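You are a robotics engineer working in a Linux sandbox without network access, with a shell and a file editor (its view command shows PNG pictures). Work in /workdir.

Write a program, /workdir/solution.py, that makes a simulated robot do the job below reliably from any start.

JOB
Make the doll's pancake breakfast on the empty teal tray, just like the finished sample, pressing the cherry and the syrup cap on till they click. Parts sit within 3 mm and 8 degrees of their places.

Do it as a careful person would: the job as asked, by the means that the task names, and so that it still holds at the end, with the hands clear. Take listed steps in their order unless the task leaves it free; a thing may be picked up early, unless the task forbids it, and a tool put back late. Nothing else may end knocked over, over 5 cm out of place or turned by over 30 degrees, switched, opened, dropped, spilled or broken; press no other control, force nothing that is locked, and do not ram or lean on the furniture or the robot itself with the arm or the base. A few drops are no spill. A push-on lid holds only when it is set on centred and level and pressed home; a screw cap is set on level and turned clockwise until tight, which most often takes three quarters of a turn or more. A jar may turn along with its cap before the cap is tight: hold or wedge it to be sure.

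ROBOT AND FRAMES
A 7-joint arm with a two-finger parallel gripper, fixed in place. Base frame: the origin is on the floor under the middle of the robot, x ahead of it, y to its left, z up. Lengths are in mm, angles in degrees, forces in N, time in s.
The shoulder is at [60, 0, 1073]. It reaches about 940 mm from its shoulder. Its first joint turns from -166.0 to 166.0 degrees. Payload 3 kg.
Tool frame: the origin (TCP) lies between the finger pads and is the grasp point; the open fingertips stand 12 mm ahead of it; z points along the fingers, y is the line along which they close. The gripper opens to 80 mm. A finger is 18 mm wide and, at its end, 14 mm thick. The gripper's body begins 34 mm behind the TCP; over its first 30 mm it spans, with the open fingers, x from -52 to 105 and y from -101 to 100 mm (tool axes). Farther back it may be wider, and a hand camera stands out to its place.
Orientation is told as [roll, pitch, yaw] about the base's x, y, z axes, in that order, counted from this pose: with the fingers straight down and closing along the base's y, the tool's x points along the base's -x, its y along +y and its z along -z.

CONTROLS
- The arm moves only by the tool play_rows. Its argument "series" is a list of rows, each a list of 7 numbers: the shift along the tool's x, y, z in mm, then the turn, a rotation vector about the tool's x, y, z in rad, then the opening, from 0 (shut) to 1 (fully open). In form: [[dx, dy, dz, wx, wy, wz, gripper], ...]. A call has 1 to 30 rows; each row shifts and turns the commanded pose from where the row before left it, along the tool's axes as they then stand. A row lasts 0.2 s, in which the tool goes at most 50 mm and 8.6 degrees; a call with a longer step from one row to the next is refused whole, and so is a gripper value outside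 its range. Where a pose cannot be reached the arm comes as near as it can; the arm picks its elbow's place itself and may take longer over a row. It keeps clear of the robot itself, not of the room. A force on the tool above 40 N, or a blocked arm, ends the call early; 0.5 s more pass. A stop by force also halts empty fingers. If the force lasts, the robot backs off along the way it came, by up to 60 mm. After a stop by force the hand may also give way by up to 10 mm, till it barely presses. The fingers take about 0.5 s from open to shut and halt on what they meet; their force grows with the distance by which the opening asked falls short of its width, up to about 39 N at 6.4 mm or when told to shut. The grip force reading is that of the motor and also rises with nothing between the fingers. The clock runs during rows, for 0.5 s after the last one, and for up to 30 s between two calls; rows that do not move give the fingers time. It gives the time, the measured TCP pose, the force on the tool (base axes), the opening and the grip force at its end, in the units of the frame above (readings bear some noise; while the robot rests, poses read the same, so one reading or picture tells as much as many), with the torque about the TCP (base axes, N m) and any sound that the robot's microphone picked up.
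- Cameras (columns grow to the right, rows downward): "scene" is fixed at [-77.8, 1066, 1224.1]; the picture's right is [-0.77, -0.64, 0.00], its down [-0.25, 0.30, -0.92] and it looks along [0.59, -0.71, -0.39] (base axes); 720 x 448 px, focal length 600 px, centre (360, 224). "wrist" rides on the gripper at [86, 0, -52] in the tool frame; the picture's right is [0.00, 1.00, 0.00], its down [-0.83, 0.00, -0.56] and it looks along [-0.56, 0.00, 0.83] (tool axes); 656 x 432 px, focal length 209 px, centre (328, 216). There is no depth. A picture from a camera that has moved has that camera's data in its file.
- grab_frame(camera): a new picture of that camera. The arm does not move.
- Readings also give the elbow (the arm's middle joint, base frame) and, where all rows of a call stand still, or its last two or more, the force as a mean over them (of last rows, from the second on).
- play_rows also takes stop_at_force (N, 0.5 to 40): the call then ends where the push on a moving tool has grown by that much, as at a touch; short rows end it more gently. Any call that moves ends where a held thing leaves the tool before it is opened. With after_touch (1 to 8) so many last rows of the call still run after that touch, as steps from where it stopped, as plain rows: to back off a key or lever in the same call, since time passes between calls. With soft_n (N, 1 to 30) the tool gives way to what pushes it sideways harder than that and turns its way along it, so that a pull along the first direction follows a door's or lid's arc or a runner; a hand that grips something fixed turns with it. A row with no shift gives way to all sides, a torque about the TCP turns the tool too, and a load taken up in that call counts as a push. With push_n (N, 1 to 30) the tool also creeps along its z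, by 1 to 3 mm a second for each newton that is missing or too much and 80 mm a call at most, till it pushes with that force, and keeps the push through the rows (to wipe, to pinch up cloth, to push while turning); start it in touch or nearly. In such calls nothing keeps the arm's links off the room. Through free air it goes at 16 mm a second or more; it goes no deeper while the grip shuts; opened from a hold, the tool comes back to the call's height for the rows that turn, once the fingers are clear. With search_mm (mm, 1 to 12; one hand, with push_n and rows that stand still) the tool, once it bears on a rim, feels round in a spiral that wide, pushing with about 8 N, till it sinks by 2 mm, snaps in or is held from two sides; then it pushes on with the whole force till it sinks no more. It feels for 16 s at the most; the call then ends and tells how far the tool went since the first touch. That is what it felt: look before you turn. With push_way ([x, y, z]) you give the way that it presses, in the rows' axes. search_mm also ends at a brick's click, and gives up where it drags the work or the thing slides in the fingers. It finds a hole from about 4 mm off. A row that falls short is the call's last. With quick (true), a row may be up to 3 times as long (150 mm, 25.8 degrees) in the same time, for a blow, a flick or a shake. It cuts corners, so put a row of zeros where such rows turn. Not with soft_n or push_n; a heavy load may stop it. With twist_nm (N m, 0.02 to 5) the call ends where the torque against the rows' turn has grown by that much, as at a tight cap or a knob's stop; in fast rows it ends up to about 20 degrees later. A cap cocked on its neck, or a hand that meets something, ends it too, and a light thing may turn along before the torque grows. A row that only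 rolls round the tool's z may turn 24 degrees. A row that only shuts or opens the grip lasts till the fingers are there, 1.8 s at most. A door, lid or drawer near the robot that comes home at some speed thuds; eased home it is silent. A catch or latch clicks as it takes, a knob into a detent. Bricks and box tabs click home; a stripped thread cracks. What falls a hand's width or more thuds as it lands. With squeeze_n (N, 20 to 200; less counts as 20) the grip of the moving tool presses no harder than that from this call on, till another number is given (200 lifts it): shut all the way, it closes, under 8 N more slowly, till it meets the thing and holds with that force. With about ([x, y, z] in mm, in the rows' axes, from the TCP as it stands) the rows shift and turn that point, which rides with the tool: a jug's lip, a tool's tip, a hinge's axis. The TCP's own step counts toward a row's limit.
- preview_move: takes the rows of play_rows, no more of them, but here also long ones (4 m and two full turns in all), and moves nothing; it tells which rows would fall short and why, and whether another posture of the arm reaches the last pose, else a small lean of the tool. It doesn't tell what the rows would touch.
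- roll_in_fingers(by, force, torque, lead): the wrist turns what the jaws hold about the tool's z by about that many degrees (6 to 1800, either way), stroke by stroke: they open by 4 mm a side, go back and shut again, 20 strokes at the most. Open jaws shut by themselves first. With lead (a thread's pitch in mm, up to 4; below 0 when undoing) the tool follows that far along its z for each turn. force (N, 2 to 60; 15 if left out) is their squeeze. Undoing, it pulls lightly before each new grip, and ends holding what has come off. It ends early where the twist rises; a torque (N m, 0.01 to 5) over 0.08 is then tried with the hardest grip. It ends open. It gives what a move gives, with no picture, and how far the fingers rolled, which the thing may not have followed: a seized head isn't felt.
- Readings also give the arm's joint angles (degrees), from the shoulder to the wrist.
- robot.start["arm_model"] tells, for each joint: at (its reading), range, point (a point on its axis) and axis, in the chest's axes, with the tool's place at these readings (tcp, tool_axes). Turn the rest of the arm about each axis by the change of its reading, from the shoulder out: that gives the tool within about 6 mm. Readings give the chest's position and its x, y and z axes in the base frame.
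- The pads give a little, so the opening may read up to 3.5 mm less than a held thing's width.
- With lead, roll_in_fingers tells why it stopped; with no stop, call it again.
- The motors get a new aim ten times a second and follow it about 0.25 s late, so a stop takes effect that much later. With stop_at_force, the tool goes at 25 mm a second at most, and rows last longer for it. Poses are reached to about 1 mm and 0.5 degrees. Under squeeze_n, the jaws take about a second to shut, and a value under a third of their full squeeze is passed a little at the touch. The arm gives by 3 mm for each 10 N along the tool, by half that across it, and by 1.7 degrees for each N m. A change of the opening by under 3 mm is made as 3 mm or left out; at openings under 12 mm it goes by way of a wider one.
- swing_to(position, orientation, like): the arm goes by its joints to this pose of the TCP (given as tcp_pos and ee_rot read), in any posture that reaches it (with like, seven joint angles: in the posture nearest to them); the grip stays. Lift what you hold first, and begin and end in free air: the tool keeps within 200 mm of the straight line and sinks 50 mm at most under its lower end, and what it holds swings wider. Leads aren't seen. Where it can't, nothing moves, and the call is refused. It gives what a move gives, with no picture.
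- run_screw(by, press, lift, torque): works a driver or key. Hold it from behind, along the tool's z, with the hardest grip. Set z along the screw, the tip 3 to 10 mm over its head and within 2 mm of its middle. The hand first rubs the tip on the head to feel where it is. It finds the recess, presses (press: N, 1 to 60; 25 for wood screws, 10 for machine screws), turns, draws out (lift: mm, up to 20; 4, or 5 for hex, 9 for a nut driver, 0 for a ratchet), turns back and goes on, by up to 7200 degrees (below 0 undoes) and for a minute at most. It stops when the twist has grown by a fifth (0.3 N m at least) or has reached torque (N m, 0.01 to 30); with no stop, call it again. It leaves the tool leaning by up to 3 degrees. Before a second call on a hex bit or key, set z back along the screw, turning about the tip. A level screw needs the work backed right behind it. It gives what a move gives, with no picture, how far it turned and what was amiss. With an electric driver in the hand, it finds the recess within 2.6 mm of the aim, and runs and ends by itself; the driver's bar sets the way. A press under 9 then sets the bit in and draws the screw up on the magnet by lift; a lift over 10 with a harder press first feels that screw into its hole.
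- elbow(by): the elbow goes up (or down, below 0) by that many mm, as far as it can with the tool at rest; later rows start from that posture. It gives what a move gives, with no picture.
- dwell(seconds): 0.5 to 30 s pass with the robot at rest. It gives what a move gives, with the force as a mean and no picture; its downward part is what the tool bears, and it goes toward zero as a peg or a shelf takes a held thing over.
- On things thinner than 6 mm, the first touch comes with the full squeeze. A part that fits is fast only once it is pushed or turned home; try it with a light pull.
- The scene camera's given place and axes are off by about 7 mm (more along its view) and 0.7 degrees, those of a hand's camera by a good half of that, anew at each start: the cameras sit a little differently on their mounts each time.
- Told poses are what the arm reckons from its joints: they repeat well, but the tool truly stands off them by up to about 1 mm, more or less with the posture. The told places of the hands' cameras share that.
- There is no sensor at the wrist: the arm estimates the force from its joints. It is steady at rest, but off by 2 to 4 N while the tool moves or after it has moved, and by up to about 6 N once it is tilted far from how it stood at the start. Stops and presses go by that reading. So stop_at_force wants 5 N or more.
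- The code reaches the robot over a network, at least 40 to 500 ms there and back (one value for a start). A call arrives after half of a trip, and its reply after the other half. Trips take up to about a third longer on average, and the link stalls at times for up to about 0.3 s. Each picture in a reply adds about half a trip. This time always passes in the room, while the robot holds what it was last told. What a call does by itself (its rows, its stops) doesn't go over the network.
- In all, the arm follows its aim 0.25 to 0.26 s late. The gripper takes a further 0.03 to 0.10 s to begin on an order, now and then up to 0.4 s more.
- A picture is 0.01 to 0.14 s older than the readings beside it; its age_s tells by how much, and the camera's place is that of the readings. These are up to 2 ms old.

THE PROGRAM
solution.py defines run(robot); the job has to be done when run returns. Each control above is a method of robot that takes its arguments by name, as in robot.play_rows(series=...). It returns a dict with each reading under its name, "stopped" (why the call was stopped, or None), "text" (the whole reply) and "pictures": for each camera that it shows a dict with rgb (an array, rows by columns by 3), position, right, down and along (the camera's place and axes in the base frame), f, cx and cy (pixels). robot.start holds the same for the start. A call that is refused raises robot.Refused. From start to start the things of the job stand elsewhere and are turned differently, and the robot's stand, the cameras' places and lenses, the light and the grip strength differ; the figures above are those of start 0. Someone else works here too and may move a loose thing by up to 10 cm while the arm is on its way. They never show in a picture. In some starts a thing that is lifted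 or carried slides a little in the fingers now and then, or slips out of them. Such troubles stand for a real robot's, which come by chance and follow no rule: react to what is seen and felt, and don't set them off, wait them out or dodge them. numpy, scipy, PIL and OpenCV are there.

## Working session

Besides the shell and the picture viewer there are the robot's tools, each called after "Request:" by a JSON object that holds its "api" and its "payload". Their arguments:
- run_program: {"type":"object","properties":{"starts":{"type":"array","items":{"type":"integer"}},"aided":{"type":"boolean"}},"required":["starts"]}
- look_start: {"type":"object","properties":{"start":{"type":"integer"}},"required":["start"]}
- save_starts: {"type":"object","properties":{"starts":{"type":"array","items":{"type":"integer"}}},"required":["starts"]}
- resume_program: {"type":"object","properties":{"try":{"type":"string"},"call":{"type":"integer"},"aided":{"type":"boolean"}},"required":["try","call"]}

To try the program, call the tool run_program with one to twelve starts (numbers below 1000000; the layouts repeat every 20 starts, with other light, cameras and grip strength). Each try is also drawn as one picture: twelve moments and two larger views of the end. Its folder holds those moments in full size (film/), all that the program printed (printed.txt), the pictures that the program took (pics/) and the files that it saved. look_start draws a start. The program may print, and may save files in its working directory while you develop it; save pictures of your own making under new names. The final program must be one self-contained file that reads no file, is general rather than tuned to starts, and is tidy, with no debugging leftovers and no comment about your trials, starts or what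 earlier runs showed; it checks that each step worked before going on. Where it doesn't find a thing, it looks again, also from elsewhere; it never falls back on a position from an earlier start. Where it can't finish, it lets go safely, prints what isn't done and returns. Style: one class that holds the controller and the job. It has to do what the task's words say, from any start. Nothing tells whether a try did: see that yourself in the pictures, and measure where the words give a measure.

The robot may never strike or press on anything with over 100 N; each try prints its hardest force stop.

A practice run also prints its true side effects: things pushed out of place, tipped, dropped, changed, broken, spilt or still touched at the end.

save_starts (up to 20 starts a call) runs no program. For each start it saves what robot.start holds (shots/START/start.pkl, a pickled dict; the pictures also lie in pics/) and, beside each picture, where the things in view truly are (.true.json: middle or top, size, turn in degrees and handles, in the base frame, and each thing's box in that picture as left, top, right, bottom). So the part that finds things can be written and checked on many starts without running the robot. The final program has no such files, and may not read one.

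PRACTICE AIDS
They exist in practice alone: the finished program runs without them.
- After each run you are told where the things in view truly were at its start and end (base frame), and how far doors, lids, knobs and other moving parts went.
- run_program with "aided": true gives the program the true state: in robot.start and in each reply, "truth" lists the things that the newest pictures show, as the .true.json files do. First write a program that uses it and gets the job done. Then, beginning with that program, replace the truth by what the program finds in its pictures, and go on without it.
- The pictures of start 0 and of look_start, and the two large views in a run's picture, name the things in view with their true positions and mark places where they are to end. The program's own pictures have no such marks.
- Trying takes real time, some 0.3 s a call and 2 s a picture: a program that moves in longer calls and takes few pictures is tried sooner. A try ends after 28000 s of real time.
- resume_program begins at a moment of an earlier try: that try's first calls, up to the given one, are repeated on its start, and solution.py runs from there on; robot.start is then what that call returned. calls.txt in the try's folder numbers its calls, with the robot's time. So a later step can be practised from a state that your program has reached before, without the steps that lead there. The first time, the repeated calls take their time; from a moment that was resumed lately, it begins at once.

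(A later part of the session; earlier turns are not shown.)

```bash
cd /workdir/w; ls; wc -l src/*.py; diff -r src src_v6; ls /workdir/runs | tail -20
```

```text
a.png
b.png
ba.py
ba10.pkl
ba10b.pkl
base.py
cal7.pkl
dev.py
dev_v5.py
e1.py
e2.py
e3.py
e4.py
ed1.py
ed2.py
ed3.py
ed4.py
ed5.py
ed6.py
ed7.py
ed8.py
exp1.py
exp2.py
exp3.py
hov.py
inc.sh
jumps.py
kin.py
lefts.py
m0.png
m1.png
m2.png
m3.png
mk.py
mkx.py
mont.py
mv.sh
off.py
off2.py
slides.py
sol_015.py
src
src_v1
src_v2
src_v3
src_v4
src_v5
src_v6
sub.py
t1.py
t2.py
t3.py
t4.py
t5.py
t6.py
t7.py
t8.py
t9.py
u1.py
u10.py
u11.py
u12.py
u13.py
u14.py
u15.py
u16.py
u17.py
u18.py
u19.py
u2.py
u20.py
u21.py
u22.py
u23.py
u24.py
u25.py
u3.py
u4.py
u5.py
u6.py
u7.py
u8.py
u9.py
ut.py
x1.py
x10.py
x11.py
x12.py
x2.py
x3.py
x4.py
x5.py
x6.py
x7.py
x8.py
x9.py
   71 src/a_head.py
   45 src/b_kinds.py
   35 src/c_steps.py
  270 src/j_job.py
   76 src/k_run.py
  146 src/m_arm.py
   96 src/p_plan.py
  137 src/r_fall.py
  104 src/v_det.py
   50 src/v_fit.py
  213 src/v_tray.py
    4 src/z_run.py
 1247 total
diff -r src/p_plan.py src_v6/p_plan.py
45c45
<     def plan_grasp(self, part, seat, spin, slope=np.zeros(3), pitches=range(0, 51, 10)):
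---
>     def plan_grasp(self, part, seat, spin, slope=np.zeros(3)):
53,54c53,54
<         for pitch in pitches:
<             lean = np.radians(abs(pitch))
---
>         for pitch in (0, 10, 20, 30, 40, 50):
>             lean = np.radians(pitch)
038_start5094
038_start5115
038_start5136
039_start3159
040_start3159
041_start5010
042_start5010
043_start6000
043_start6001
043_start6002
043_start6003
043_start6004
043_start6005
043_start6006
043_start6007
043_start6008
043_start6009
043_start6011
043_start6017
044_start5010
```

```bash
cd /workdir/w; cat src/a_head.py src/b_kinds.py src/c_steps.py src/m_arm.py
```

```text
"""Makes the doll's pancake breakfast on the empty teal tray.

Lengths are in mm and angles in degrees. A tray pose is (x, y, table height, yaw); in
the tray's own axes u runs along it, away from the plate, and v to the left of u.
"""
from collections import namedtuple
from types import SimpleNamespace

import cv2
import numpy as np
from scipy.ndimage import gaussian_filter1d
from scipy.optimize import least_squares
from scipy.spatial.transform import Rotation

UP = np.array([0.0, 0.0, 1.0])
CAMERA = np.array([86.0, 0.0, -52.0])  # the wrist camera's place in tool axes


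def turn(yaw=0.0, pitch=0.0, roll=0.0):
    return Rotation.from_euler("xyz", [roll, pitch, yaw], degrees=True).as_matrix()


def tool_axes(yaw, pitch=0.0, roll=0.0):
    return turn(yaw, pitch, roll) @ np.diag([-1.0, 1.0, -1.0])


def wrapped(angle):
    return (angle + 180) % 360 - 180


def on_tray(tray, points):
    return np.asarray(points, float) @ turn(tray[3]).T + tray[:3]


def in_tray(tray, points):
    return (np.asarray(points, float) - tray[:3]) @ turn(tray[3])


def circle(u, v, radius, z, count):
    """Points of a level circle and their outward normals."""
    angle = np.linspace(0, 2 * np.pi, count, endpoint=False)
    normals = np.c_[np.cos(angle), np.sin(angle), np.zeros(count)]
    return np.array([u, v, z]) + radius * normals, normals


def rectangle(u0, u1, v0, v1, z, spacing):
    """Points of a level rectangle and their outward normals."""
    us, vs = np.arange(u0 + spacing, u1 - 2, spacing), np.arange(v0 + spacing, v1 - 2, spacing)
    rows = [(u, v, z, 0, way, 0) for u in us for v, way in ((v0, -1), (v1, 1))]
    rows += [(u, v, z, way, 0, 0) for v in vs for u, way in ((u0, -1), (u1, 1))]
    return np.array(rows, float)[:, :3], np.array(rows, float)[:, 3:]


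def softened(errors, scale):
    """Residuals whose squares grow only slowly beyond scale, so outliers weigh little."""
    return np.sign(errors) * np.sqrt(np.log1p((errors / scale) ** 2))


# The tray's marks as they show in red minus green: lines (order 2) and edges (order 1).
Mark = namedtuple("Mark", "points normals order sign blur")
TRAY_SIZE = np.array([220.0, 130.0])
RIM_TOP, TRAY_FLOOR, SPINDLE_TOP = 15.0, 9.0, 79.0
SPINDLE, BARE_SPOT = (-55.0, 0.0), (85.0, -3.0)
TRAY_MARKS = (
    Mark(*circle(*SPINDLE, 40.0, 13.1, 72), 2, -1, 1.0),
    Mark(*circle(16.0, 40.0, 13.45, 13.1, 24), 2, -1, 1.5),
    Mark(*circle(83.6, 39.85, 13.15, 13.1, 24), 2, -1, 1.5),
    Mark(*circle(50.0, 2.0, 13.45, 13.1, 24), 2, -1, 1.5),
    Mark(*rectangle(-2.4, 98.4, -56.3, -29.7, 10.9, 4.0), 1, -1, 0.75),
    Mark(*rectangle(-110.2, 110.2, -65.3, 65.3, RIM_TOP, 7.0), 1, 1, 0.75),
)

# A kind of part. profile: the (height, radius) pairs of the outline that shows in channel,
# a mix of red, green and blue. tint: the ranges of log(green / red) and log(green / blue).
# tip: how far above its foot the fingertips grip it. body: the coloured piece of a part
# whose outline is that of its label.
Kind = namedtuple("Kind", "name radius height profile channel tint tip soft body", defaults=(None,))
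YELLOW, WHITE = ((-0.4, 0.2), (0.35, 1.6)), ((-0.3, 0.25), (-0.15, 0.25))
LARGE = Kind("large pancake", 26, 8, ((8, 23.2),), (-1, 1.4, 0), YELLOW, 1.5, True)
MEDIUM = Kind("medium pancake", 22, 8, ((8, 19.2),), (-1, 1.4, 0), YELLOW, 1.5, True)
SMALL = Kind("small pancake", 18, 8, ((8, 15.2),), (-1, 1.4, 0), YELLOW, 1.5, True)
CREAM = Kind("cream", 13.5, 10, ((7, 13.3),), (-0.15, 0.5, 0), WHITE, 1.5, True)
CHERRY = Kind("cherry", 9, 16, ((0, 4.5), (3, 7.3), (7, 8.4), (11, 7.7), (14, 5.4), (16, 1)),
              (0.5, -1, 0), ((-2.6, -1.15), (-0.7, -0.08)), 1.5, False)
STRAWBERRY = Kind("strawberry", 9, 20.5,
                  ((2.4, 6.2), (4.5, 8.3), (7, 8.7), (11, 7.8), (15, 6.2), (18.5, 4), (20.5, 1)),
                  (0.5, -1, 0), ((-2.6, -1.1), (-0.05, 0.55)), 1.5, False)
CUP = Kind("egg cup", 12, 20, ((0.5, 10.8), (20, 12.3)), (0, -1, 1), ((0.05, 0.6), (-0.8, -0.2)), 8, False)
EGG = Kind("egg", 8, 22, ((0, 3), (3.5, 6.8), (6, 7.5), (9, 7.9), (13, 7.6), (17.5, 6.1), (20.3, 4), (22, 0.5)),
           (-0.15, 0.5, 0), WHITE, 8, False)
TUMBLER = Kind("tumbler", 12, 33, ((29.3, 12.5), (34, 12.6)), (-0.3, 1, 0), ((-0.9, -0.15), (0.4, 2.4)), 12, False)
GLASS = Kind("syrup bottle", 11, 43, ((24, 11), (28, 10.8), (31, 9.7), (34, 7.5)),
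             (0, 1.3, -1.3), ((-1.6, -0.4), (0.3, 1.6)), 9, False)
BOTTLE = GLASS._replace(profile=((9.3, 11.1), (24, 11.1)), channel=(0, 0.2, 0.3), body=GLASS)
CAP = Kind("syrup cap", 7, 13, ((0, 6.6), (11.7, 6.9), (12.7, 5.9)),
           (0, 0.5, -0.5), ((-0.45, 0.15), (0.7, 3.2)), 3, False)
KINDS = (LARGE, MEDIUM, SMALL, CREAM, CHERRY, STRAWBERRY, CUP, EGG, TUMBLER, BOTTLE, CAP)

# The kinds that can topple. lean: how far over one then lies. waist: how far from its foot
# it is then gripped. shape: its whole outline, with the colour that shows at its waist.
Fallen = namedtuple("Fallen", "lean waist shape")
FALLEN = {
    EGG: Fallen(95, 9, EGG),
    CUP: Fallen(86, 10, CUP),
    CAP: Fallen(90, 7, CAP),
    TUMBLER: Fallen(88, 16, TUMBLER._replace(profile=((0, 11.1), (34, 12.6)))),
    STRAWBERRY: Fallen(109, 8, STRAWBERRY._replace(profile=(
        (0, 7.2), (2.5, 8.7), (6, 9.4), (8, 9.3), (12, 8), (15.5, 6.7), (18.5, 4.3), (20.6, 1.8)))),
    BOTTLE: Fallen(90, 17, BOTTLE._replace(body=None, tint=((-0.45, 0.05), (0.1, 0.6)), profile=(
        (0, 11.2), (10, 11.6), (24.5, 11.4), (29, 9.9), (41.5, 3.5)))),
}
# The whole outlines of the flat kinds, which stay flat on the table but may perch on other things.
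FLAT = {kind: kind._replace(channel=(0, 0.7, -0.7), profile=(
    (0, kind.radius - 2), (2, kind.radius - 0.3), (6, kind.radius - 0.3), (8, kind.radius - 2)))
    for kind in (LARGE, MEDIUM, SMALL)}
FLAT[CREAM] = CREAM._replace(channel=(0.5, 0, 0), profile=((0, 12), (3, 13.5), (7, 13.3), (10, 7)))

# A part's seat (u, v, height of its foot), the height at which it first meets that seat,
# and whether it has to click. Parts on the same spot go on in this order.
Step = namedtuple("Step", "kind seat entry click", defaults=(False,))
STEPS = (
    Step(BOTTLE, (16, 40, TRAY_FLOOR), 13.5),
    Step(TUMBLER, (83.8, 40, TRAY_FLOOR), 13.5),
    *(Step(STRAWBERRY, (u, -43, 11), 19) for u in (12, 48, 84)),
    Step(CUP, (50, 2, TRAY_FLOOR), 13.5),
    Step(EGG, (50, 2, 20), 29),
    *(Step(kind, (*SPINDLE, 13 + 8 * k), SPINDLE_TOP)
      for k, kind in enumerate((LARGE, LARGE, MEDIUM, MEDIUM, SMALL, SMALL, CREAM))),
    Step(CHERRY, (*SPINDLE, 71), SPINDLE_TOP, True),
    Step(CAP, (16, 40, 44), 52, True),
)
LABEL_BEARING = -90.0        # where the print on the sample's bottle faces, in tray axes

TRAVEL = 120.0               # height of the TCP over the table at which the hand clears everything
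TWISTS = range(-95, 186, 5)  # the yaws that the wrist allows, counted from the arm's heading
PITCHES = (-34.0, 53.0)      # between these pitches the fingertips still reach the table
REACH = (215.0, 690.0)       # the distances from the shoulder that the wrist reaches with ease
TOUCH = 6.0                  # N, ends a careful approach
SQUEEZE = 22.0               # N, holds a part; foam springs back from it

# Spots (u, v) from which to look over the table, round after round.
SEARCHES = (
    [(u, -135) for u in (-270, -100, 80, 250, 410)] + [(u, 25) for u in (410, 250, 80, -100, -270)],
    [(u, -190) for u in (-380, -190, 0, 170, 340, 500)] + [(u, 110) for u in (500, 340, 170, 0, -190, -380)],
)
# Shifts along the tool's x and y that are tried when a part does not go onto its seat.
NUDGES = 1.4 * np.array([(0, 0), (1, 0), (-1, 0), (0, 1), (0, -1), (2, 0), (-2, 0)])


class Trouble(Exception):
    """A step that did not work out."""
    """The arm's controller, its eyes and the job."""

    def __init__(self, robot):
        self.robot = robot
        self.shoulder = np.add(robot.start["arm_model"]["point"][1], robot.start["chest position"])
        self.clicked = False
        self.read(robot.start)
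        self.aim, self.aim_axes, self.opening = self.tcp, self.tool, 80.0
        self.bearing = self.attitude()
        self.mount = np.zeros(6)            # the wrist camera's shift (mm) and turn (0.01 rad)
        self.gain = np.ones(3, np.float32)  # its white balance
        self.tray, self.samples, self.clutter = None, [], np.zeros((0, 3))
        self.loose, self.placed, self.cleared = [], [], []
        self.mishaps = {kind: [] for kind in KINDS}  # where things went wrong with each kind
        self.held, self.tried, self.misses = None, [], 0

    # ------------------------------------------------------------------ the arm

    def read(self, reply):
        self.tcp, self.tool = np.array(reply["tcp_pos"], float), tool_axes(*reply["ee_rot"][::-1])
        self.width, self.joints = reply["gripper_width"], reply["joint angles"]
        heard = " ".join(line for line in reply["text"].splitlines() if line.startswith("heard"))
        self.clicked |= "snap" in heard or "click" in heard

    def heading(self, position):
        return np.degrees(np.arctan2(*(position - self.shoulder)[1::-1]))

    def attitude(self):
        """The yaw and pitch that the tool is aimed at."""
        return Rotation.from_matrix(self.aim_axes @ tool_axes(0)).as_euler("xyz", degrees=True)[:0:-1]

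    def twist(self, position, yaw):
        return (yaw - self.heading(position) + 135) % 360 - 135

    def stretch(self, position, axes):
        """The distance from the shoulder to the wrist when the tool has this pose."""
        flange = position - 210 * axes[:, 2] - self.shoulder
        outward = flange - (flange @ axes[:, 2]) * axes[:, 2]
        return np.linalg.norm(flange - 88 * outward / np.linalg.norm(outward))

    def strain(self, position, axes):
        """How far a pose lies beyond what the arm reaches with ease; the wrist bends outward only so far."""
        stretch, lean = self.stretch(position, axes), axes[:, 2] @ turn(self.heading(position))[:, 0]
        distance = np.linalg.norm((position - self.shoulder)[:2])
        return max(0, stretch - REACH[1], REACH[0] - stretch, 290 + 300 * lean - distance)

    def within_reach(self, position, axes, limits=REACH):
        """The nearest place at the same height and heading that the arm reaches with ease."""
        outward = turn(self.heading(position))[:, 0]
        for _ in range(10):
            stretch = self.stretch(position, axes)
            position = position + outward * (np.clip(stretch, *limits) - stretch)
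        return position

    def path(self, position, yaw, pitch, step):
        """Poses along the straight way to a pose, with the wrist kept inside its range."""
        start_yaw, start_pitch = self.attitude()
        start = np.r_[self.aim, self.twist(self.aim, start_yaw), start_pitch]
        change = np.r_[position, self.twist(position, yaw), pitch] - start
        swing = np.abs(change[3:]).sum() + 1.6 * abs(self.heading(position) - self.heading(self.aim))
        count = int(max(np.linalg.norm(change[:3]) / step, swing / 7)) + 1
        stops = start + np.arange(1, count + 1)[:, None] / count * change
        poses = [(stop[:3], tool_axes(stop[3] + self.heading(stop[:3]), stop[4])) for stop in stops]
        limits = sorted([*REACH, self.stretch(self.aim, self.aim_axes), self.stretch(*poses[-1])])[::3]
        return [(self.within_reach(place, axes, limits), axes) for place, axes in poses]

    def play(self, poses, **options):
        """Plays rows through these poses; returns why they were stopped, or None."""
        rows, (place, axes) = [], (self.aim, self.aim_axes)
        for next_place, next_axes in poses:
            spin = Rotation.from_matrix(axes.T @ next_axes).as_rotvec()
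            rows.append([*((next_place - place) @ axes).tolist(), *spin.tolist(), self.opening / 80])
            place, axes = next_place, next_axes
        reply = self.robot.play_rows(series=rows, squeeze_n=SQUEEZE, **options)
        self.read(reply)
        short = "out of reach" in reply["text"]
        stopped = reply["stopped"] or ("out of reach" if short and np.linalg.norm(self.tcp - place) > 5 else None)
        # The joints stick a little, so the reading only nudges the reckoned aim.
        trust = 1.0 if stopped or short else 0.25
        self.aim = place + trust * (self.tcp - place)
        self.aim_axes = axes @ Rotation.from_rotvec(
            trust * Rotation.from_matrix(axes.T @ self.tool).as_rotvec()).as_matrix()
        return stopped

    def move(self, position, attitude=None, step=33.0, touch=None):
        """Moves in a straight line; with touch (N), returns whether a touch ended the move."""
        self.bearing = self.bearing if attitude is None else attitude
        options = {} if touch is None else {"stop_at_force": touch}
        for _ in range(12):
            poses = self.path(position, *self.bearing, step)
            stopped = self.play((poses + poses[-1:])[:30], **options)
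            if self.held and not self.holding():
                kind, self.held = self.held.kind, None
                raise Trouble(f"the {kind.name} slipped out")
            if stopped and "force" in stopped and touch:
                return True
            if stopped and "left the tool" not in stopped:
                raise Trouble(f"the arm was held up ({stopped})")
            if not touch and np.linalg.norm(self.tcp - self.aim) > 4:
                raise Trouble("the arm met something")
            if not stopped and len(poses) <= 30:
                return False
        raise Trouble("the arm did not arrive")

    def rise(self, height=TRAVEL, step=30.0):
        if self.aim[2] < self.tray[2] + height - 1:
            self.move(np.r_[self.aim[:2], self.tray[2] + height], step=step)

    def straighten(self):
        """The elbow wanders off sideways as the arm works; this brings it back up."""
        if abs(self.joints[2]) > 25:
            self.read(self.robot.elbow(by=200))
        if abs(self.joints[2]) > 55:
            self.rise(TRAVEL + 70)
            yaw, pitch = self.bearing
            self.read(self.robot.swing_to(
                position=self.aim.tolist(), orientation=[0, float(pitch), float(wrapped(yaw))],
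                like=[float(self.heading(self.aim)), 15, 0, 120, 0, 70, float(-self.twist(self.aim, yaw))]))

    def set_fingers(self, opening):
        self.opening = float(np.clip(opening, 0, 80))
        if self.play([(self.aim, self.aim_axes)] * 3):
            self.play([(self.aim, self.aim_axes)] * 3)

    def holding(self):
        return self.width > 0.8 * self.held.kind.radius

    def look(self):
        view = self.make_view(self.robot.grab_frame(camera="wrist")["pictures"]["wrist"], self.width)
        view.rgb *= self.gain
        return view

    def look_from(self, place, attitudes):
        """Takes a picture with the camera at or near a place, in the first attitude that reaches."""
        choices = []
        for attitude in attitudes:
            axes = tool_axes(*attitude)
            wanted = place - axes @ CAMERA
            position = self.within_reach(wanted, axes)
            choices.append((np.linalg.norm(position - wanted) // 20, len(choices), position, attitude))
        self.move(*min(choices)[2:])
        return self.look()

    def look_down(self, spot, height):
        heading = self.heading(spot)
        return self.look_from(spot + height * UP, [(heading, 20), (heading + 180, 20)])
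```

```bash
cd /workdir/w; cat src/p_plan.py src/j_job.py
```

```text
    # ------------------------------------------------------------------ room for the hand

    @staticmethod
    def hand_boxes(opening):
        """The hand as boxes (x, y and z ranges) in tool axes: pads, fingers, body, camera bar."""
        half = opening / 2
        return np.array([
            [(-9, 9), (half, half + 14.5), (-7, 12)], [(-9, 9), (-half - 14.5, -half), (-7, 12)],
            [(-11, 11), (half, half + 27), (-34, -7)], [(-11, 11), (-half - 27, -half), (-34, -7)],
            [(-26, 26), (-102, 102), (-75, -34)], [(-53, 108), (-22, 22), (-120, -50)]], float)

    @staticmethod
    def solid(kind, foot):
        """Points over the surface of an upright part."""
        profile = (kind.body or kind).profile
        heights, radii = np.transpose(profile if len(profile) > 2 else [(0, kind.radius)])
        rings = [(np.interp(z, heights, radii), z) for z in np.arange(kind.height, 0, -6)]
        rings += [(r, kind.height) for r in np.arange(rings[0][0] - 9, 0, -9)]
        return foot + np.vstack([circle(0, 0, r, z, 8 + int(r))[0] for r, z in rings])

    def kit(self, tray, steps):
        """Points over a tray's rim and spindle and over the parts that stand on it."""
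        rim = [rectangle(-110 + inset, 110 - inset, -65 + inset, 65 - inset, RIM_TOP, 5)[0] for inset in (0, 4)]
        spindle = [circle(*SPINDLE, 1.5, z, 4)[0] for z in np.arange(SPINDLE_TOP, RIM_TOP, -5)]
        return on_tray(tray, np.vstack(rim + spindle + [self.solid(step.kind, step.seat) for step in steps]))

    def obstacles(self, but=None):
        return np.vstack([self.clutter, self.kit(self.tray, self.placed),
                          *(self.kit(sample, STEPS) for sample in self.samples),
                          *(self.solid(part.kind, part.foot) for part in self.loose if part is not but)])

    @staticmethod
    def clearance(points, position, axes, boxes):
        """The least gap between the points and the hand's boxes; below 0 where they overlap."""
        local = ((points - position) @ axes)[:, None]
        beyond = np.maximum(boxes[..., 0] - local, local - boxes[..., 1])
        gaps = np.linalg.norm(np.maximum(beyond, 0), axis=2) + np.minimum(beyond.max(axis=2), 0)
        return gaps.min(initial=50.0)

    @staticmethod
    def near(points, spot, distance=150):
        return points[np.linalg.norm((points - spot)[:, :2], axis=1) < distance]

    def plan_grasp(self, part, seat, spin, slope=np.zeros(3), pitches=range(0, 51, 10)):
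        """The attitude with most room round a part; with spin, one that lets it be turned so far.

        slope is the level part of a leaning part's axis: the fingers then close across it.
        """
        points, plans = self.obstacles(part), []
        around_part, around_seat = self.near(points, part.foot), self.near(points, seat)
        boxes = self.hand_boxes(2 * part.kind.radius + 10)
        for pitch in pitches:
            lean = np.radians(abs(pitch))
            offset = (part.kind.tip + 12 * np.cos(lean) + 9 * np.sin(lean)) * UP
            for twist in TWISTS:
                attitude = (self.heading(part.foot) + twist, pitch)
                axes = tool_axes(*attitude)
                strain = max(self.strain(part.foot + lift, axes) for lift in (offset, TRAVEL * UP))
                if strain > 30:
                    continue
                room = self.clearance(around_part, part.foot + offset, axes, boxes)
                cost = (0.2 * pitch - min(room, 10) - 3 * min(room, 3) + 0.4 * strain
                        + 2 * max(0, strain - 20) + 0.005 * abs(twist - 45)
                        + 150 * (axes[:, 1] @ slope) ** 2
                        + 3 * sum(abs(wrapped(attitude[0] - yaw)) < 30 for yaw in self.tried))
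                if spin is not None:
                    axes = tool_axes(attitude[0] + spin, pitch)
                    cost += 6 * (not TWISTS[0] <= self.twist(seat, attitude[0] + spin) <= TWISTS[-1]
                                 or self.clearance(around_seat, seat + offset, axes, boxes) < 4)
                plans.append(SimpleNamespace(cost=cost, room=room, offset=offset, attitude=attitude))
        if not plans:
            raise Trouble(f"the {part.kind.name} is out of reach")
        return min(plans, key=lambda plan: plan.cost)

    def plan_release(self, seat, lifts=(0,), yaw=None):
        """The attitude with most room at a seat, near a yaw if given, and how far above it to let go."""
        points, plans = self.near(self.obstacles(), seat), []
        boxes = self.hand_boxes(2 * self.held.kind.radius + 7.5)
        inward = self.tray[:3] - seat
        for twist in np.array(TWISTS) + (0 if yaw is None else (self.twist(seat, yaw) + 2.5) % 5 - 2.5):
            attitude = (self.heading(seat) + twist, self.held.pitch)
            axes = tool_axes(*attitude)
            position = seat - axes @ self.held.foot
            for lift in lifts:
                room = self.clearance(points, position + lift * UP, axes, boxes)
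                if room > 2:
                    break
            cost = (0.5 * lift - min(room, 6) - 3 * min(room, 2) - 0.02 * axes[:, 0] @ inward
                    + self.strain(position, axes)
                    + 0.003 * abs(twist - self.twist(self.aim, self.bearing[0])))
            if yaw is not None:
                miss = abs(wrapped(attitude[0] - yaw))
                cost += min(miss, 5) + 0.02 * miss + 20 * (room < 2)
            plans.append(SimpleNamespace(cost=cost, room=room, lift=lift, attitude=attitude))
        return min(plans, key=lambda plan: plan.cost)

    # ------------------------------------------------------------------ the table

    def survey(self, spots):
        """Looks over the table: notes the sample, the loose parts and tall clutter."""
        self.rise()
        self.opening = 80.0
        views = [self.look_down(on_tray(self.tray, (u, v, 0)), 230) for u, v in spots]
        if not self.samples:
            trays = [fit for view in views for fit in self.seek_tray(view, self.tray[2])
                     if np.linalg.norm(fit[1][:2] - self.tray[:2]) > TRAY_SIZE[1]]
            self.samples = [max(trays, key=lambda fit: fit[2])[1]] if trays else []
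        self.note(views)
        self.clutter = self.carve(views)

    def things(self):
        """The kind and foot of every part whose place is known."""
        return ([(part.kind, part.foot) for part in self.loose]
                + [(step.kind, on_tray(self.tray, step.seat)) for step in self.placed]
                + [(step.kind, on_tray(sample, step.seat)) for sample in self.samples for step in STEPS])

    def carve(self, views):
        """Points high enough to meet the hand's body that look wooden from every side."""
        points = on_tray(self.tray, np.mgrid[-500:560:6, -300:260:6, 38:90:10].reshape(3, -1).T)
        seen, wooden = np.zeros(len(points)), np.zeros(len(points))
        for view in views:
            free, pixels = view.free.copy(), self.project(view, points).reshape(-1, 6, 2)
            for kind, foot in self.things():
                ends = np.vstack([circle(0, 0, kind.radius + 3, z, 12)[0] for z in (0, kind.height + 2)])
                cv2.fillConvexPoly(free, cv2.convexHull(np.int32(self.project(view, foot + ends))), 0)
            red, green, blue = self.sample(view.rgb, pixels, cv2.INTER_LINEAR).reshape(-1, 3).T
            shown = self.sample(free, pixels, cv2.INTER_NEAREST).ravel() > 0
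            seen += shown
            wooden += shown & (green > 1.3 * blue + 2) & (red > 1.1 * green)
        return points[(seen >= 2) & (wooden > 0.8 * seen)]

    def on_a_tray(self, foot):
        return any((np.abs(in_tray(tray, foot)[:2]) < TRAY_SIZE / 2 + 4).all() for tray in [self.tray, *self.samples])

    def note(self, views, centre=None):
        """Brings the list of loose parts up to date with what the views show."""
        for part in self.loose:
            if sum(self.shows(view, part.kind, part.foot) for view in views) >= 2:
                part.foot, score = self.rate(views, part.kind, part.foot)
                part.score = max(score, part.score) if score > 0.3 else 0
        found = [part for part in self.detect(views, self.tray[2], centre) if not self.on_a_tray(part.foot)]
        self.loose = self.distinct(self.loose + found)

    def known(self, kind):
        """The surest loose part of a kind, or None; the table is searched again if none is known."""
        for spots in (None, *SEARCHES):
            if spots:
                self.survey(spots)
            parts = [part for part in self.loose if part.kind is kind]
            if parts:
                return max(parts, key=lambda part: part.score)
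        return None

    def missing(self, kind):
        """Whether fewer loose parts of a kind are known than are still needed."""
        return (sum(part.kind is kind for part in self.loose)
                < sum(step.kind is kind for step in STEPS if step not in self.placed))

    def forget(self, part):
        self.loose = [other for other in self.loose if other is not part]

    # ------------------------------------------------------------------ taking a part

    def approach(self, step, part):
        """Brings the open hand over a part and measures it afresh; returns it and where to grip."""
        kind = step.kind
        spin = self.label_error(part.views, part.foot)[0] if kind is BOTTLE else None
        plan = self.plan_grasp(part, on_tray(self.tray, step.seat), spin)
        axes, spot, earlier = tool_axes(*plan.attitude), part.foot, part.views
        self.rise()
        self.straighten()
        self.opening = 2 * kind.radius + 10
        above = np.r_[spot[:2], self.tray[2] + TRAVEL]
        aside = 60 * axes[:, 1] * np.sign(axes[:, 1] @ (self.tcp - spot) + 0.1)
        views = [self.look_from(above + aside + (axes @ CAMERA) * UP, [plan.attitude])]
        self.move(above)
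        self.move(spot + 68 * UP)
        views.append(self.look())
        self.note(views, spot)
        parts = [part for part in self.loose if part.kind is kind and np.linalg.norm(part.foot - spot) < 10]
        if not parts:
            raise Trouble(f"the {kind.name} is not where it was seen")
        part = parts[0]
        part.foot, _ = self.rate(views, kind, part.foot)
        self.trace("near", foot=part.foot, kind=kind, scores=[self.rate([view], kind, part.foot)[1] for view in views])
        if self.rate([view for view in views if self.shows(view, kind, part.foot)][-1:], kind, part.foot)[1] < 0.3:
            self.forget(part)
            raise Trouble(f"the {kind.name} does not show clearly")
        if self.clearance(self.obstacles(part), part.foot + plan.offset, axes,
                          self.hand_boxes(self.opening)) < min(plan.room - 1, 3):
            raise Trouble(f"something stands too near the {kind.name}")
        part.views = views + earlier
        self.tried.append(plan.attitude[0])
        return part, part.foot + plan.offset

    def grip(self, kind, foot, position):
        """Brings the open fingers down to a position and shuts them on the part with this foot."""
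        self.move(position + (kind.height - kind.tip + 6) * UP)
        if self.lower(position + 5 * UP, 3) > 2:
            raise Trouble(f"the fingers met something beside the {kind.name}")
        self.lower(position, 1)
        self.set_fingers(0)
        self.held = SimpleNamespace(kind=kind, foot=(foot - self.tcp) @ self.tool * [1, 0, 1],
                                    pitch=self.bearing[1], yaw=None)
        if not self.holding():
            self.release()
            raise Trouble(f"the fingers missed the {kind.name}")

    def pick(self, step, part):
        part, position = self.approach(step, part)
        self.grip(step.kind, part.foot, position)
        self.forget(part)
        if not self.on_a_tray(part.foot):
            self.cleared.append(part.foot.copy())
        if step.kind is BOTTLE:
            self.held.yaw = self.bearing[0] + self.label_error([self.look()] + part.views, part.foot)[0]

    # ------------------------------------------------------------------ placing it

    def lower(self, goal, step=1.5):
        """Goes down to a goal or till something firm is met; returns the height that is left."""
        for _ in range(5):
            before = self.tcp[2]
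            if not self.move(goal, step=step, touch=TOUCH) or self.tcp[2] > before - 1.2 or self.tcp[2] < goal[2] + 3:
                break
        return self.tcp[2] - goal[2]

    def carry(self, foot, attitude):
        """Carries the held part over to a place, no higher than its way demands."""
        kind, points = self.held.kind, self.obstacles()
        goal = foot - tool_axes(*attitude) @ self.held.foot
        around = np.array([[-kind.radius, kind.radius]] * 2 + [[-kind.height, 0]]) + self.held.foot[:, None]
        boxes = np.concatenate([self.hand_boxes(self.width), [around]])
        way = self.path(goal, *attitude, 12)
        tallest = max((part.kind.height for part in self.loose), default=0)
        lowest = max(goal[2], goal[2] - foot[2] + self.tray[2] + tallest + 10, self.aim[2])
        for height in np.arange(lowest, max(lowest, self.tray[2] + TRAVEL) + 20, 8):
            if all(self.clearance(self.near(points, place), np.r_[place[:2], height], axes, boxes) > 9
                   for place, axes in way):
                break
        self.move(np.r_[self.aim[:2], height], step=15)
        self.move(np.r_[goal[:2], height], attitude, step=30)
        if height > goal[2] + 1:
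            self.move(goal, step=15)

    def release(self):
        kind, self.held = self.held.kind, None
        self.set_fingers(2 * kind.radius + 8)
        self.move(self.aim + 20 * UP, step=8)

    def put_down(self):
        """Sets the held part down on the table, on the roomiest spot that a part was taken from."""
        kind, points = self.held.kind, self.obstacles()
        spot = max(self.cleared, key=lambda spot: min(110, np.linalg.norm((points - spot)[:, :2], axis=1).min())
                   - 0.3 * max(0, abs(np.linalg.norm((spot - self.shoulder)[:2]) - 550) - 90)
                   - 0.02 * np.linalg.norm(spot - self.tcp))
        attitude = self.plan_release(spot, yaw=self.held.yaw).attitude
        self.carry(spot + 22 * UP, attitude)
        self.lower(spot - tool_axes(*attitude) @ self.held.foot - 2.5 * UP)
        self.release()
        self.loose.append(SimpleNamespace(kind=kind, foot=spot.copy(), score=0.5, views=[]))

    def hover(self, step):
        """Carries the held part over its seat; returns how to let go of it and the tray's pose from there."""
        depth = step.entry - step.seat[2]
        for _ in range(3):
            seat = on_tray(self.tray, step.seat)
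            plan = self.plan_release(seat, (0,) if step.click else np.arange(0, depth - 3, 1.0), self.held.yaw)
            if plan.room < -1:
                raise Trouble(f"the hand has no room at the seat of the {step.kind.name}")
            self.carry(seat + (depth + 14) * UP, plan.attitude)
            tray, marks = self.fit_tray(self.look(), self.tray)
            self.trace("hover", step=step, plan=plan, tray=tray, marks=marks)
            if marks > 40 and np.linalg.norm(tray[:2] - self.tray[:2]) < (4 if marks > 100 else 2.5):
                return plan, self.tray + np.clip((marks - 80) / 60, 0, 1) * (tray - self.tray) * [1, 1, 0, 1]
            self.follow_tray()
        raise Trouble("the tray does not show where it stood")

    def place(self, step):
        kind, depth = step.kind, step.entry - step.seat[2]
        plan, tray = self.hover(step)
        axes = tool_axes(*plan.attitude)
        ringed = step.seat[2] == TRAY_FLOOR  # a part that bears on a ring's wall cants in the fingers
        for nudge in [NUDGES[max(0, self.misses - 1)] / 2] if ringed else NUDGES:
            goal = on_tray(tray, step.seat) + turn(plan.attitude[0])[:, :2] @ nudge - axes @ self.held.foot
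            self.clicked = False
            self.move(goal + (depth + 8) * UP, step=3)
            self.lower(goal + (plan.lift if kind.soft and plan.lift else -1.5) * UP)
            left = self.tcp[2] - goal[2]
            self.trace("down", left=left, clicked=self.clicked)
            if self.clicked or left < max(depth - 3, plan.lift + 1.5):
                break
            self.move(self.aim + 4 * UP, step=3)
        else:
            self.misses += 1
            raise Trouble(f"the {kind.name} does not go onto its seat")
        for force in (12, 18):
            if step.click and not self.clicked:
                self.move(np.r_[self.aim[:2], goal[2] - 8], step=1, touch=force)
                self.trace("press", left=self.tcp[2] - goal[2], clicked=self.clicked)
                self.move(np.r_[self.aim[:2], self.tcp[2]])
        self.release()
        if step.click and not self.clicked:
            self.press(on_tray(tray, step.seat) + kind.height * UP)
        self.rise(step.seat[2] + 75)

    def press(self, top):
        """Presses on a part's top with the shut fingertips till it clicks."""
        self.move(top + 24 * UP, (self.bearing[0], 0), step=10)
        self.set_fingers(0)
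        self.lower(top + 13 * UP)
        for force in (12, 20, 28):
            if not self.clicked:
                self.move(top + 2 * UP, step=1, touch=force)
                self.trace("top press", left=self.tcp[2] - top[2] - 12, clicked=self.clicked)
        self.move(top + 24 * UP, step=5)
        self.opening = 40.0

    def seated(self, step):
        """The foot of the part on a step's seat; None if it does not show there from any side."""
        seat = on_tray(self.tray, step.seat)
        for twist in (None, -45, 135):
            if twist is not None:
                self.rise()
                self.move(np.r_[seat[:2], self.tray[2] + TRAVEL + step.seat[2] / 2], (self.heading(seat) + twist, 0))
            view = self.look()
            tray, marks = self.fit_tray(view, self.tray)
            foot, score = self.rate([view], step.kind._replace(channel=None), on_tray(tray, step.seat))
            off = in_tray(tray, foot) - step.seat
            if marks > 100 and np.linalg.norm(tray[:2] - self.tray[:2]) > 1.5:
                self.tray = np.r_[tray[:2], self.tray[2], tray[3]]
            self.trace("check", off=off, score=score, marks=marks, clicked=self.clicked)
            if score > 0.3 and np.linalg.norm(off) < 3:
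                return foot
        return None

    def check(self, step):
        """Makes sure that the part just let go sits on its seat, has clicked and faces the right way."""
        if step.kind is EGG:
            waist = on_tray(self.tray, step.seat) + FALLEN[EGG].waist * UP
            posture = self.posture(self.look_round(waist + 66 * UP), EGG, waist, (0, 22, 38))
            if posture.lean and posture.score > 0.6:
                posture.waist[2] = waist[2]
                self.take_tilted(EGG, posture, [0], 13.2, 6)
                raise Trouble("the egg leans in its cup")
        foot = self.seated(step)
        if foot is None:
            raise Trouble(f"the {step.kind.name} does not show on its seat")
        if step.click and not self.clicked:
            self.press(foot + step.kind.height * UP)
            if not self.clicked:
                raise Trouble(f"the {step.kind.name} did not click")
        if step.kind is BOTTLE:
            views = []
            for side in (0, 180, 90, -90):
                self.move(self.aim, (self.tray[3] + LABEL_BEARING + 180 + side, 0))
                views.append(self.look())
                foot, _ = self.rate(views, BOTTLE, foot)
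                error, shown = self.label_error(views, foot)
                self.trace("label", error=error, shown=shown)
                if shown > 0.6:
                    break
            if abs(error) > 5:
                self.loose.append(SimpleNamespace(kind=BOTTLE, foot=foot, score=1.0, views=views))
                raise Trouble("the bottle's label faces the wrong way")
```

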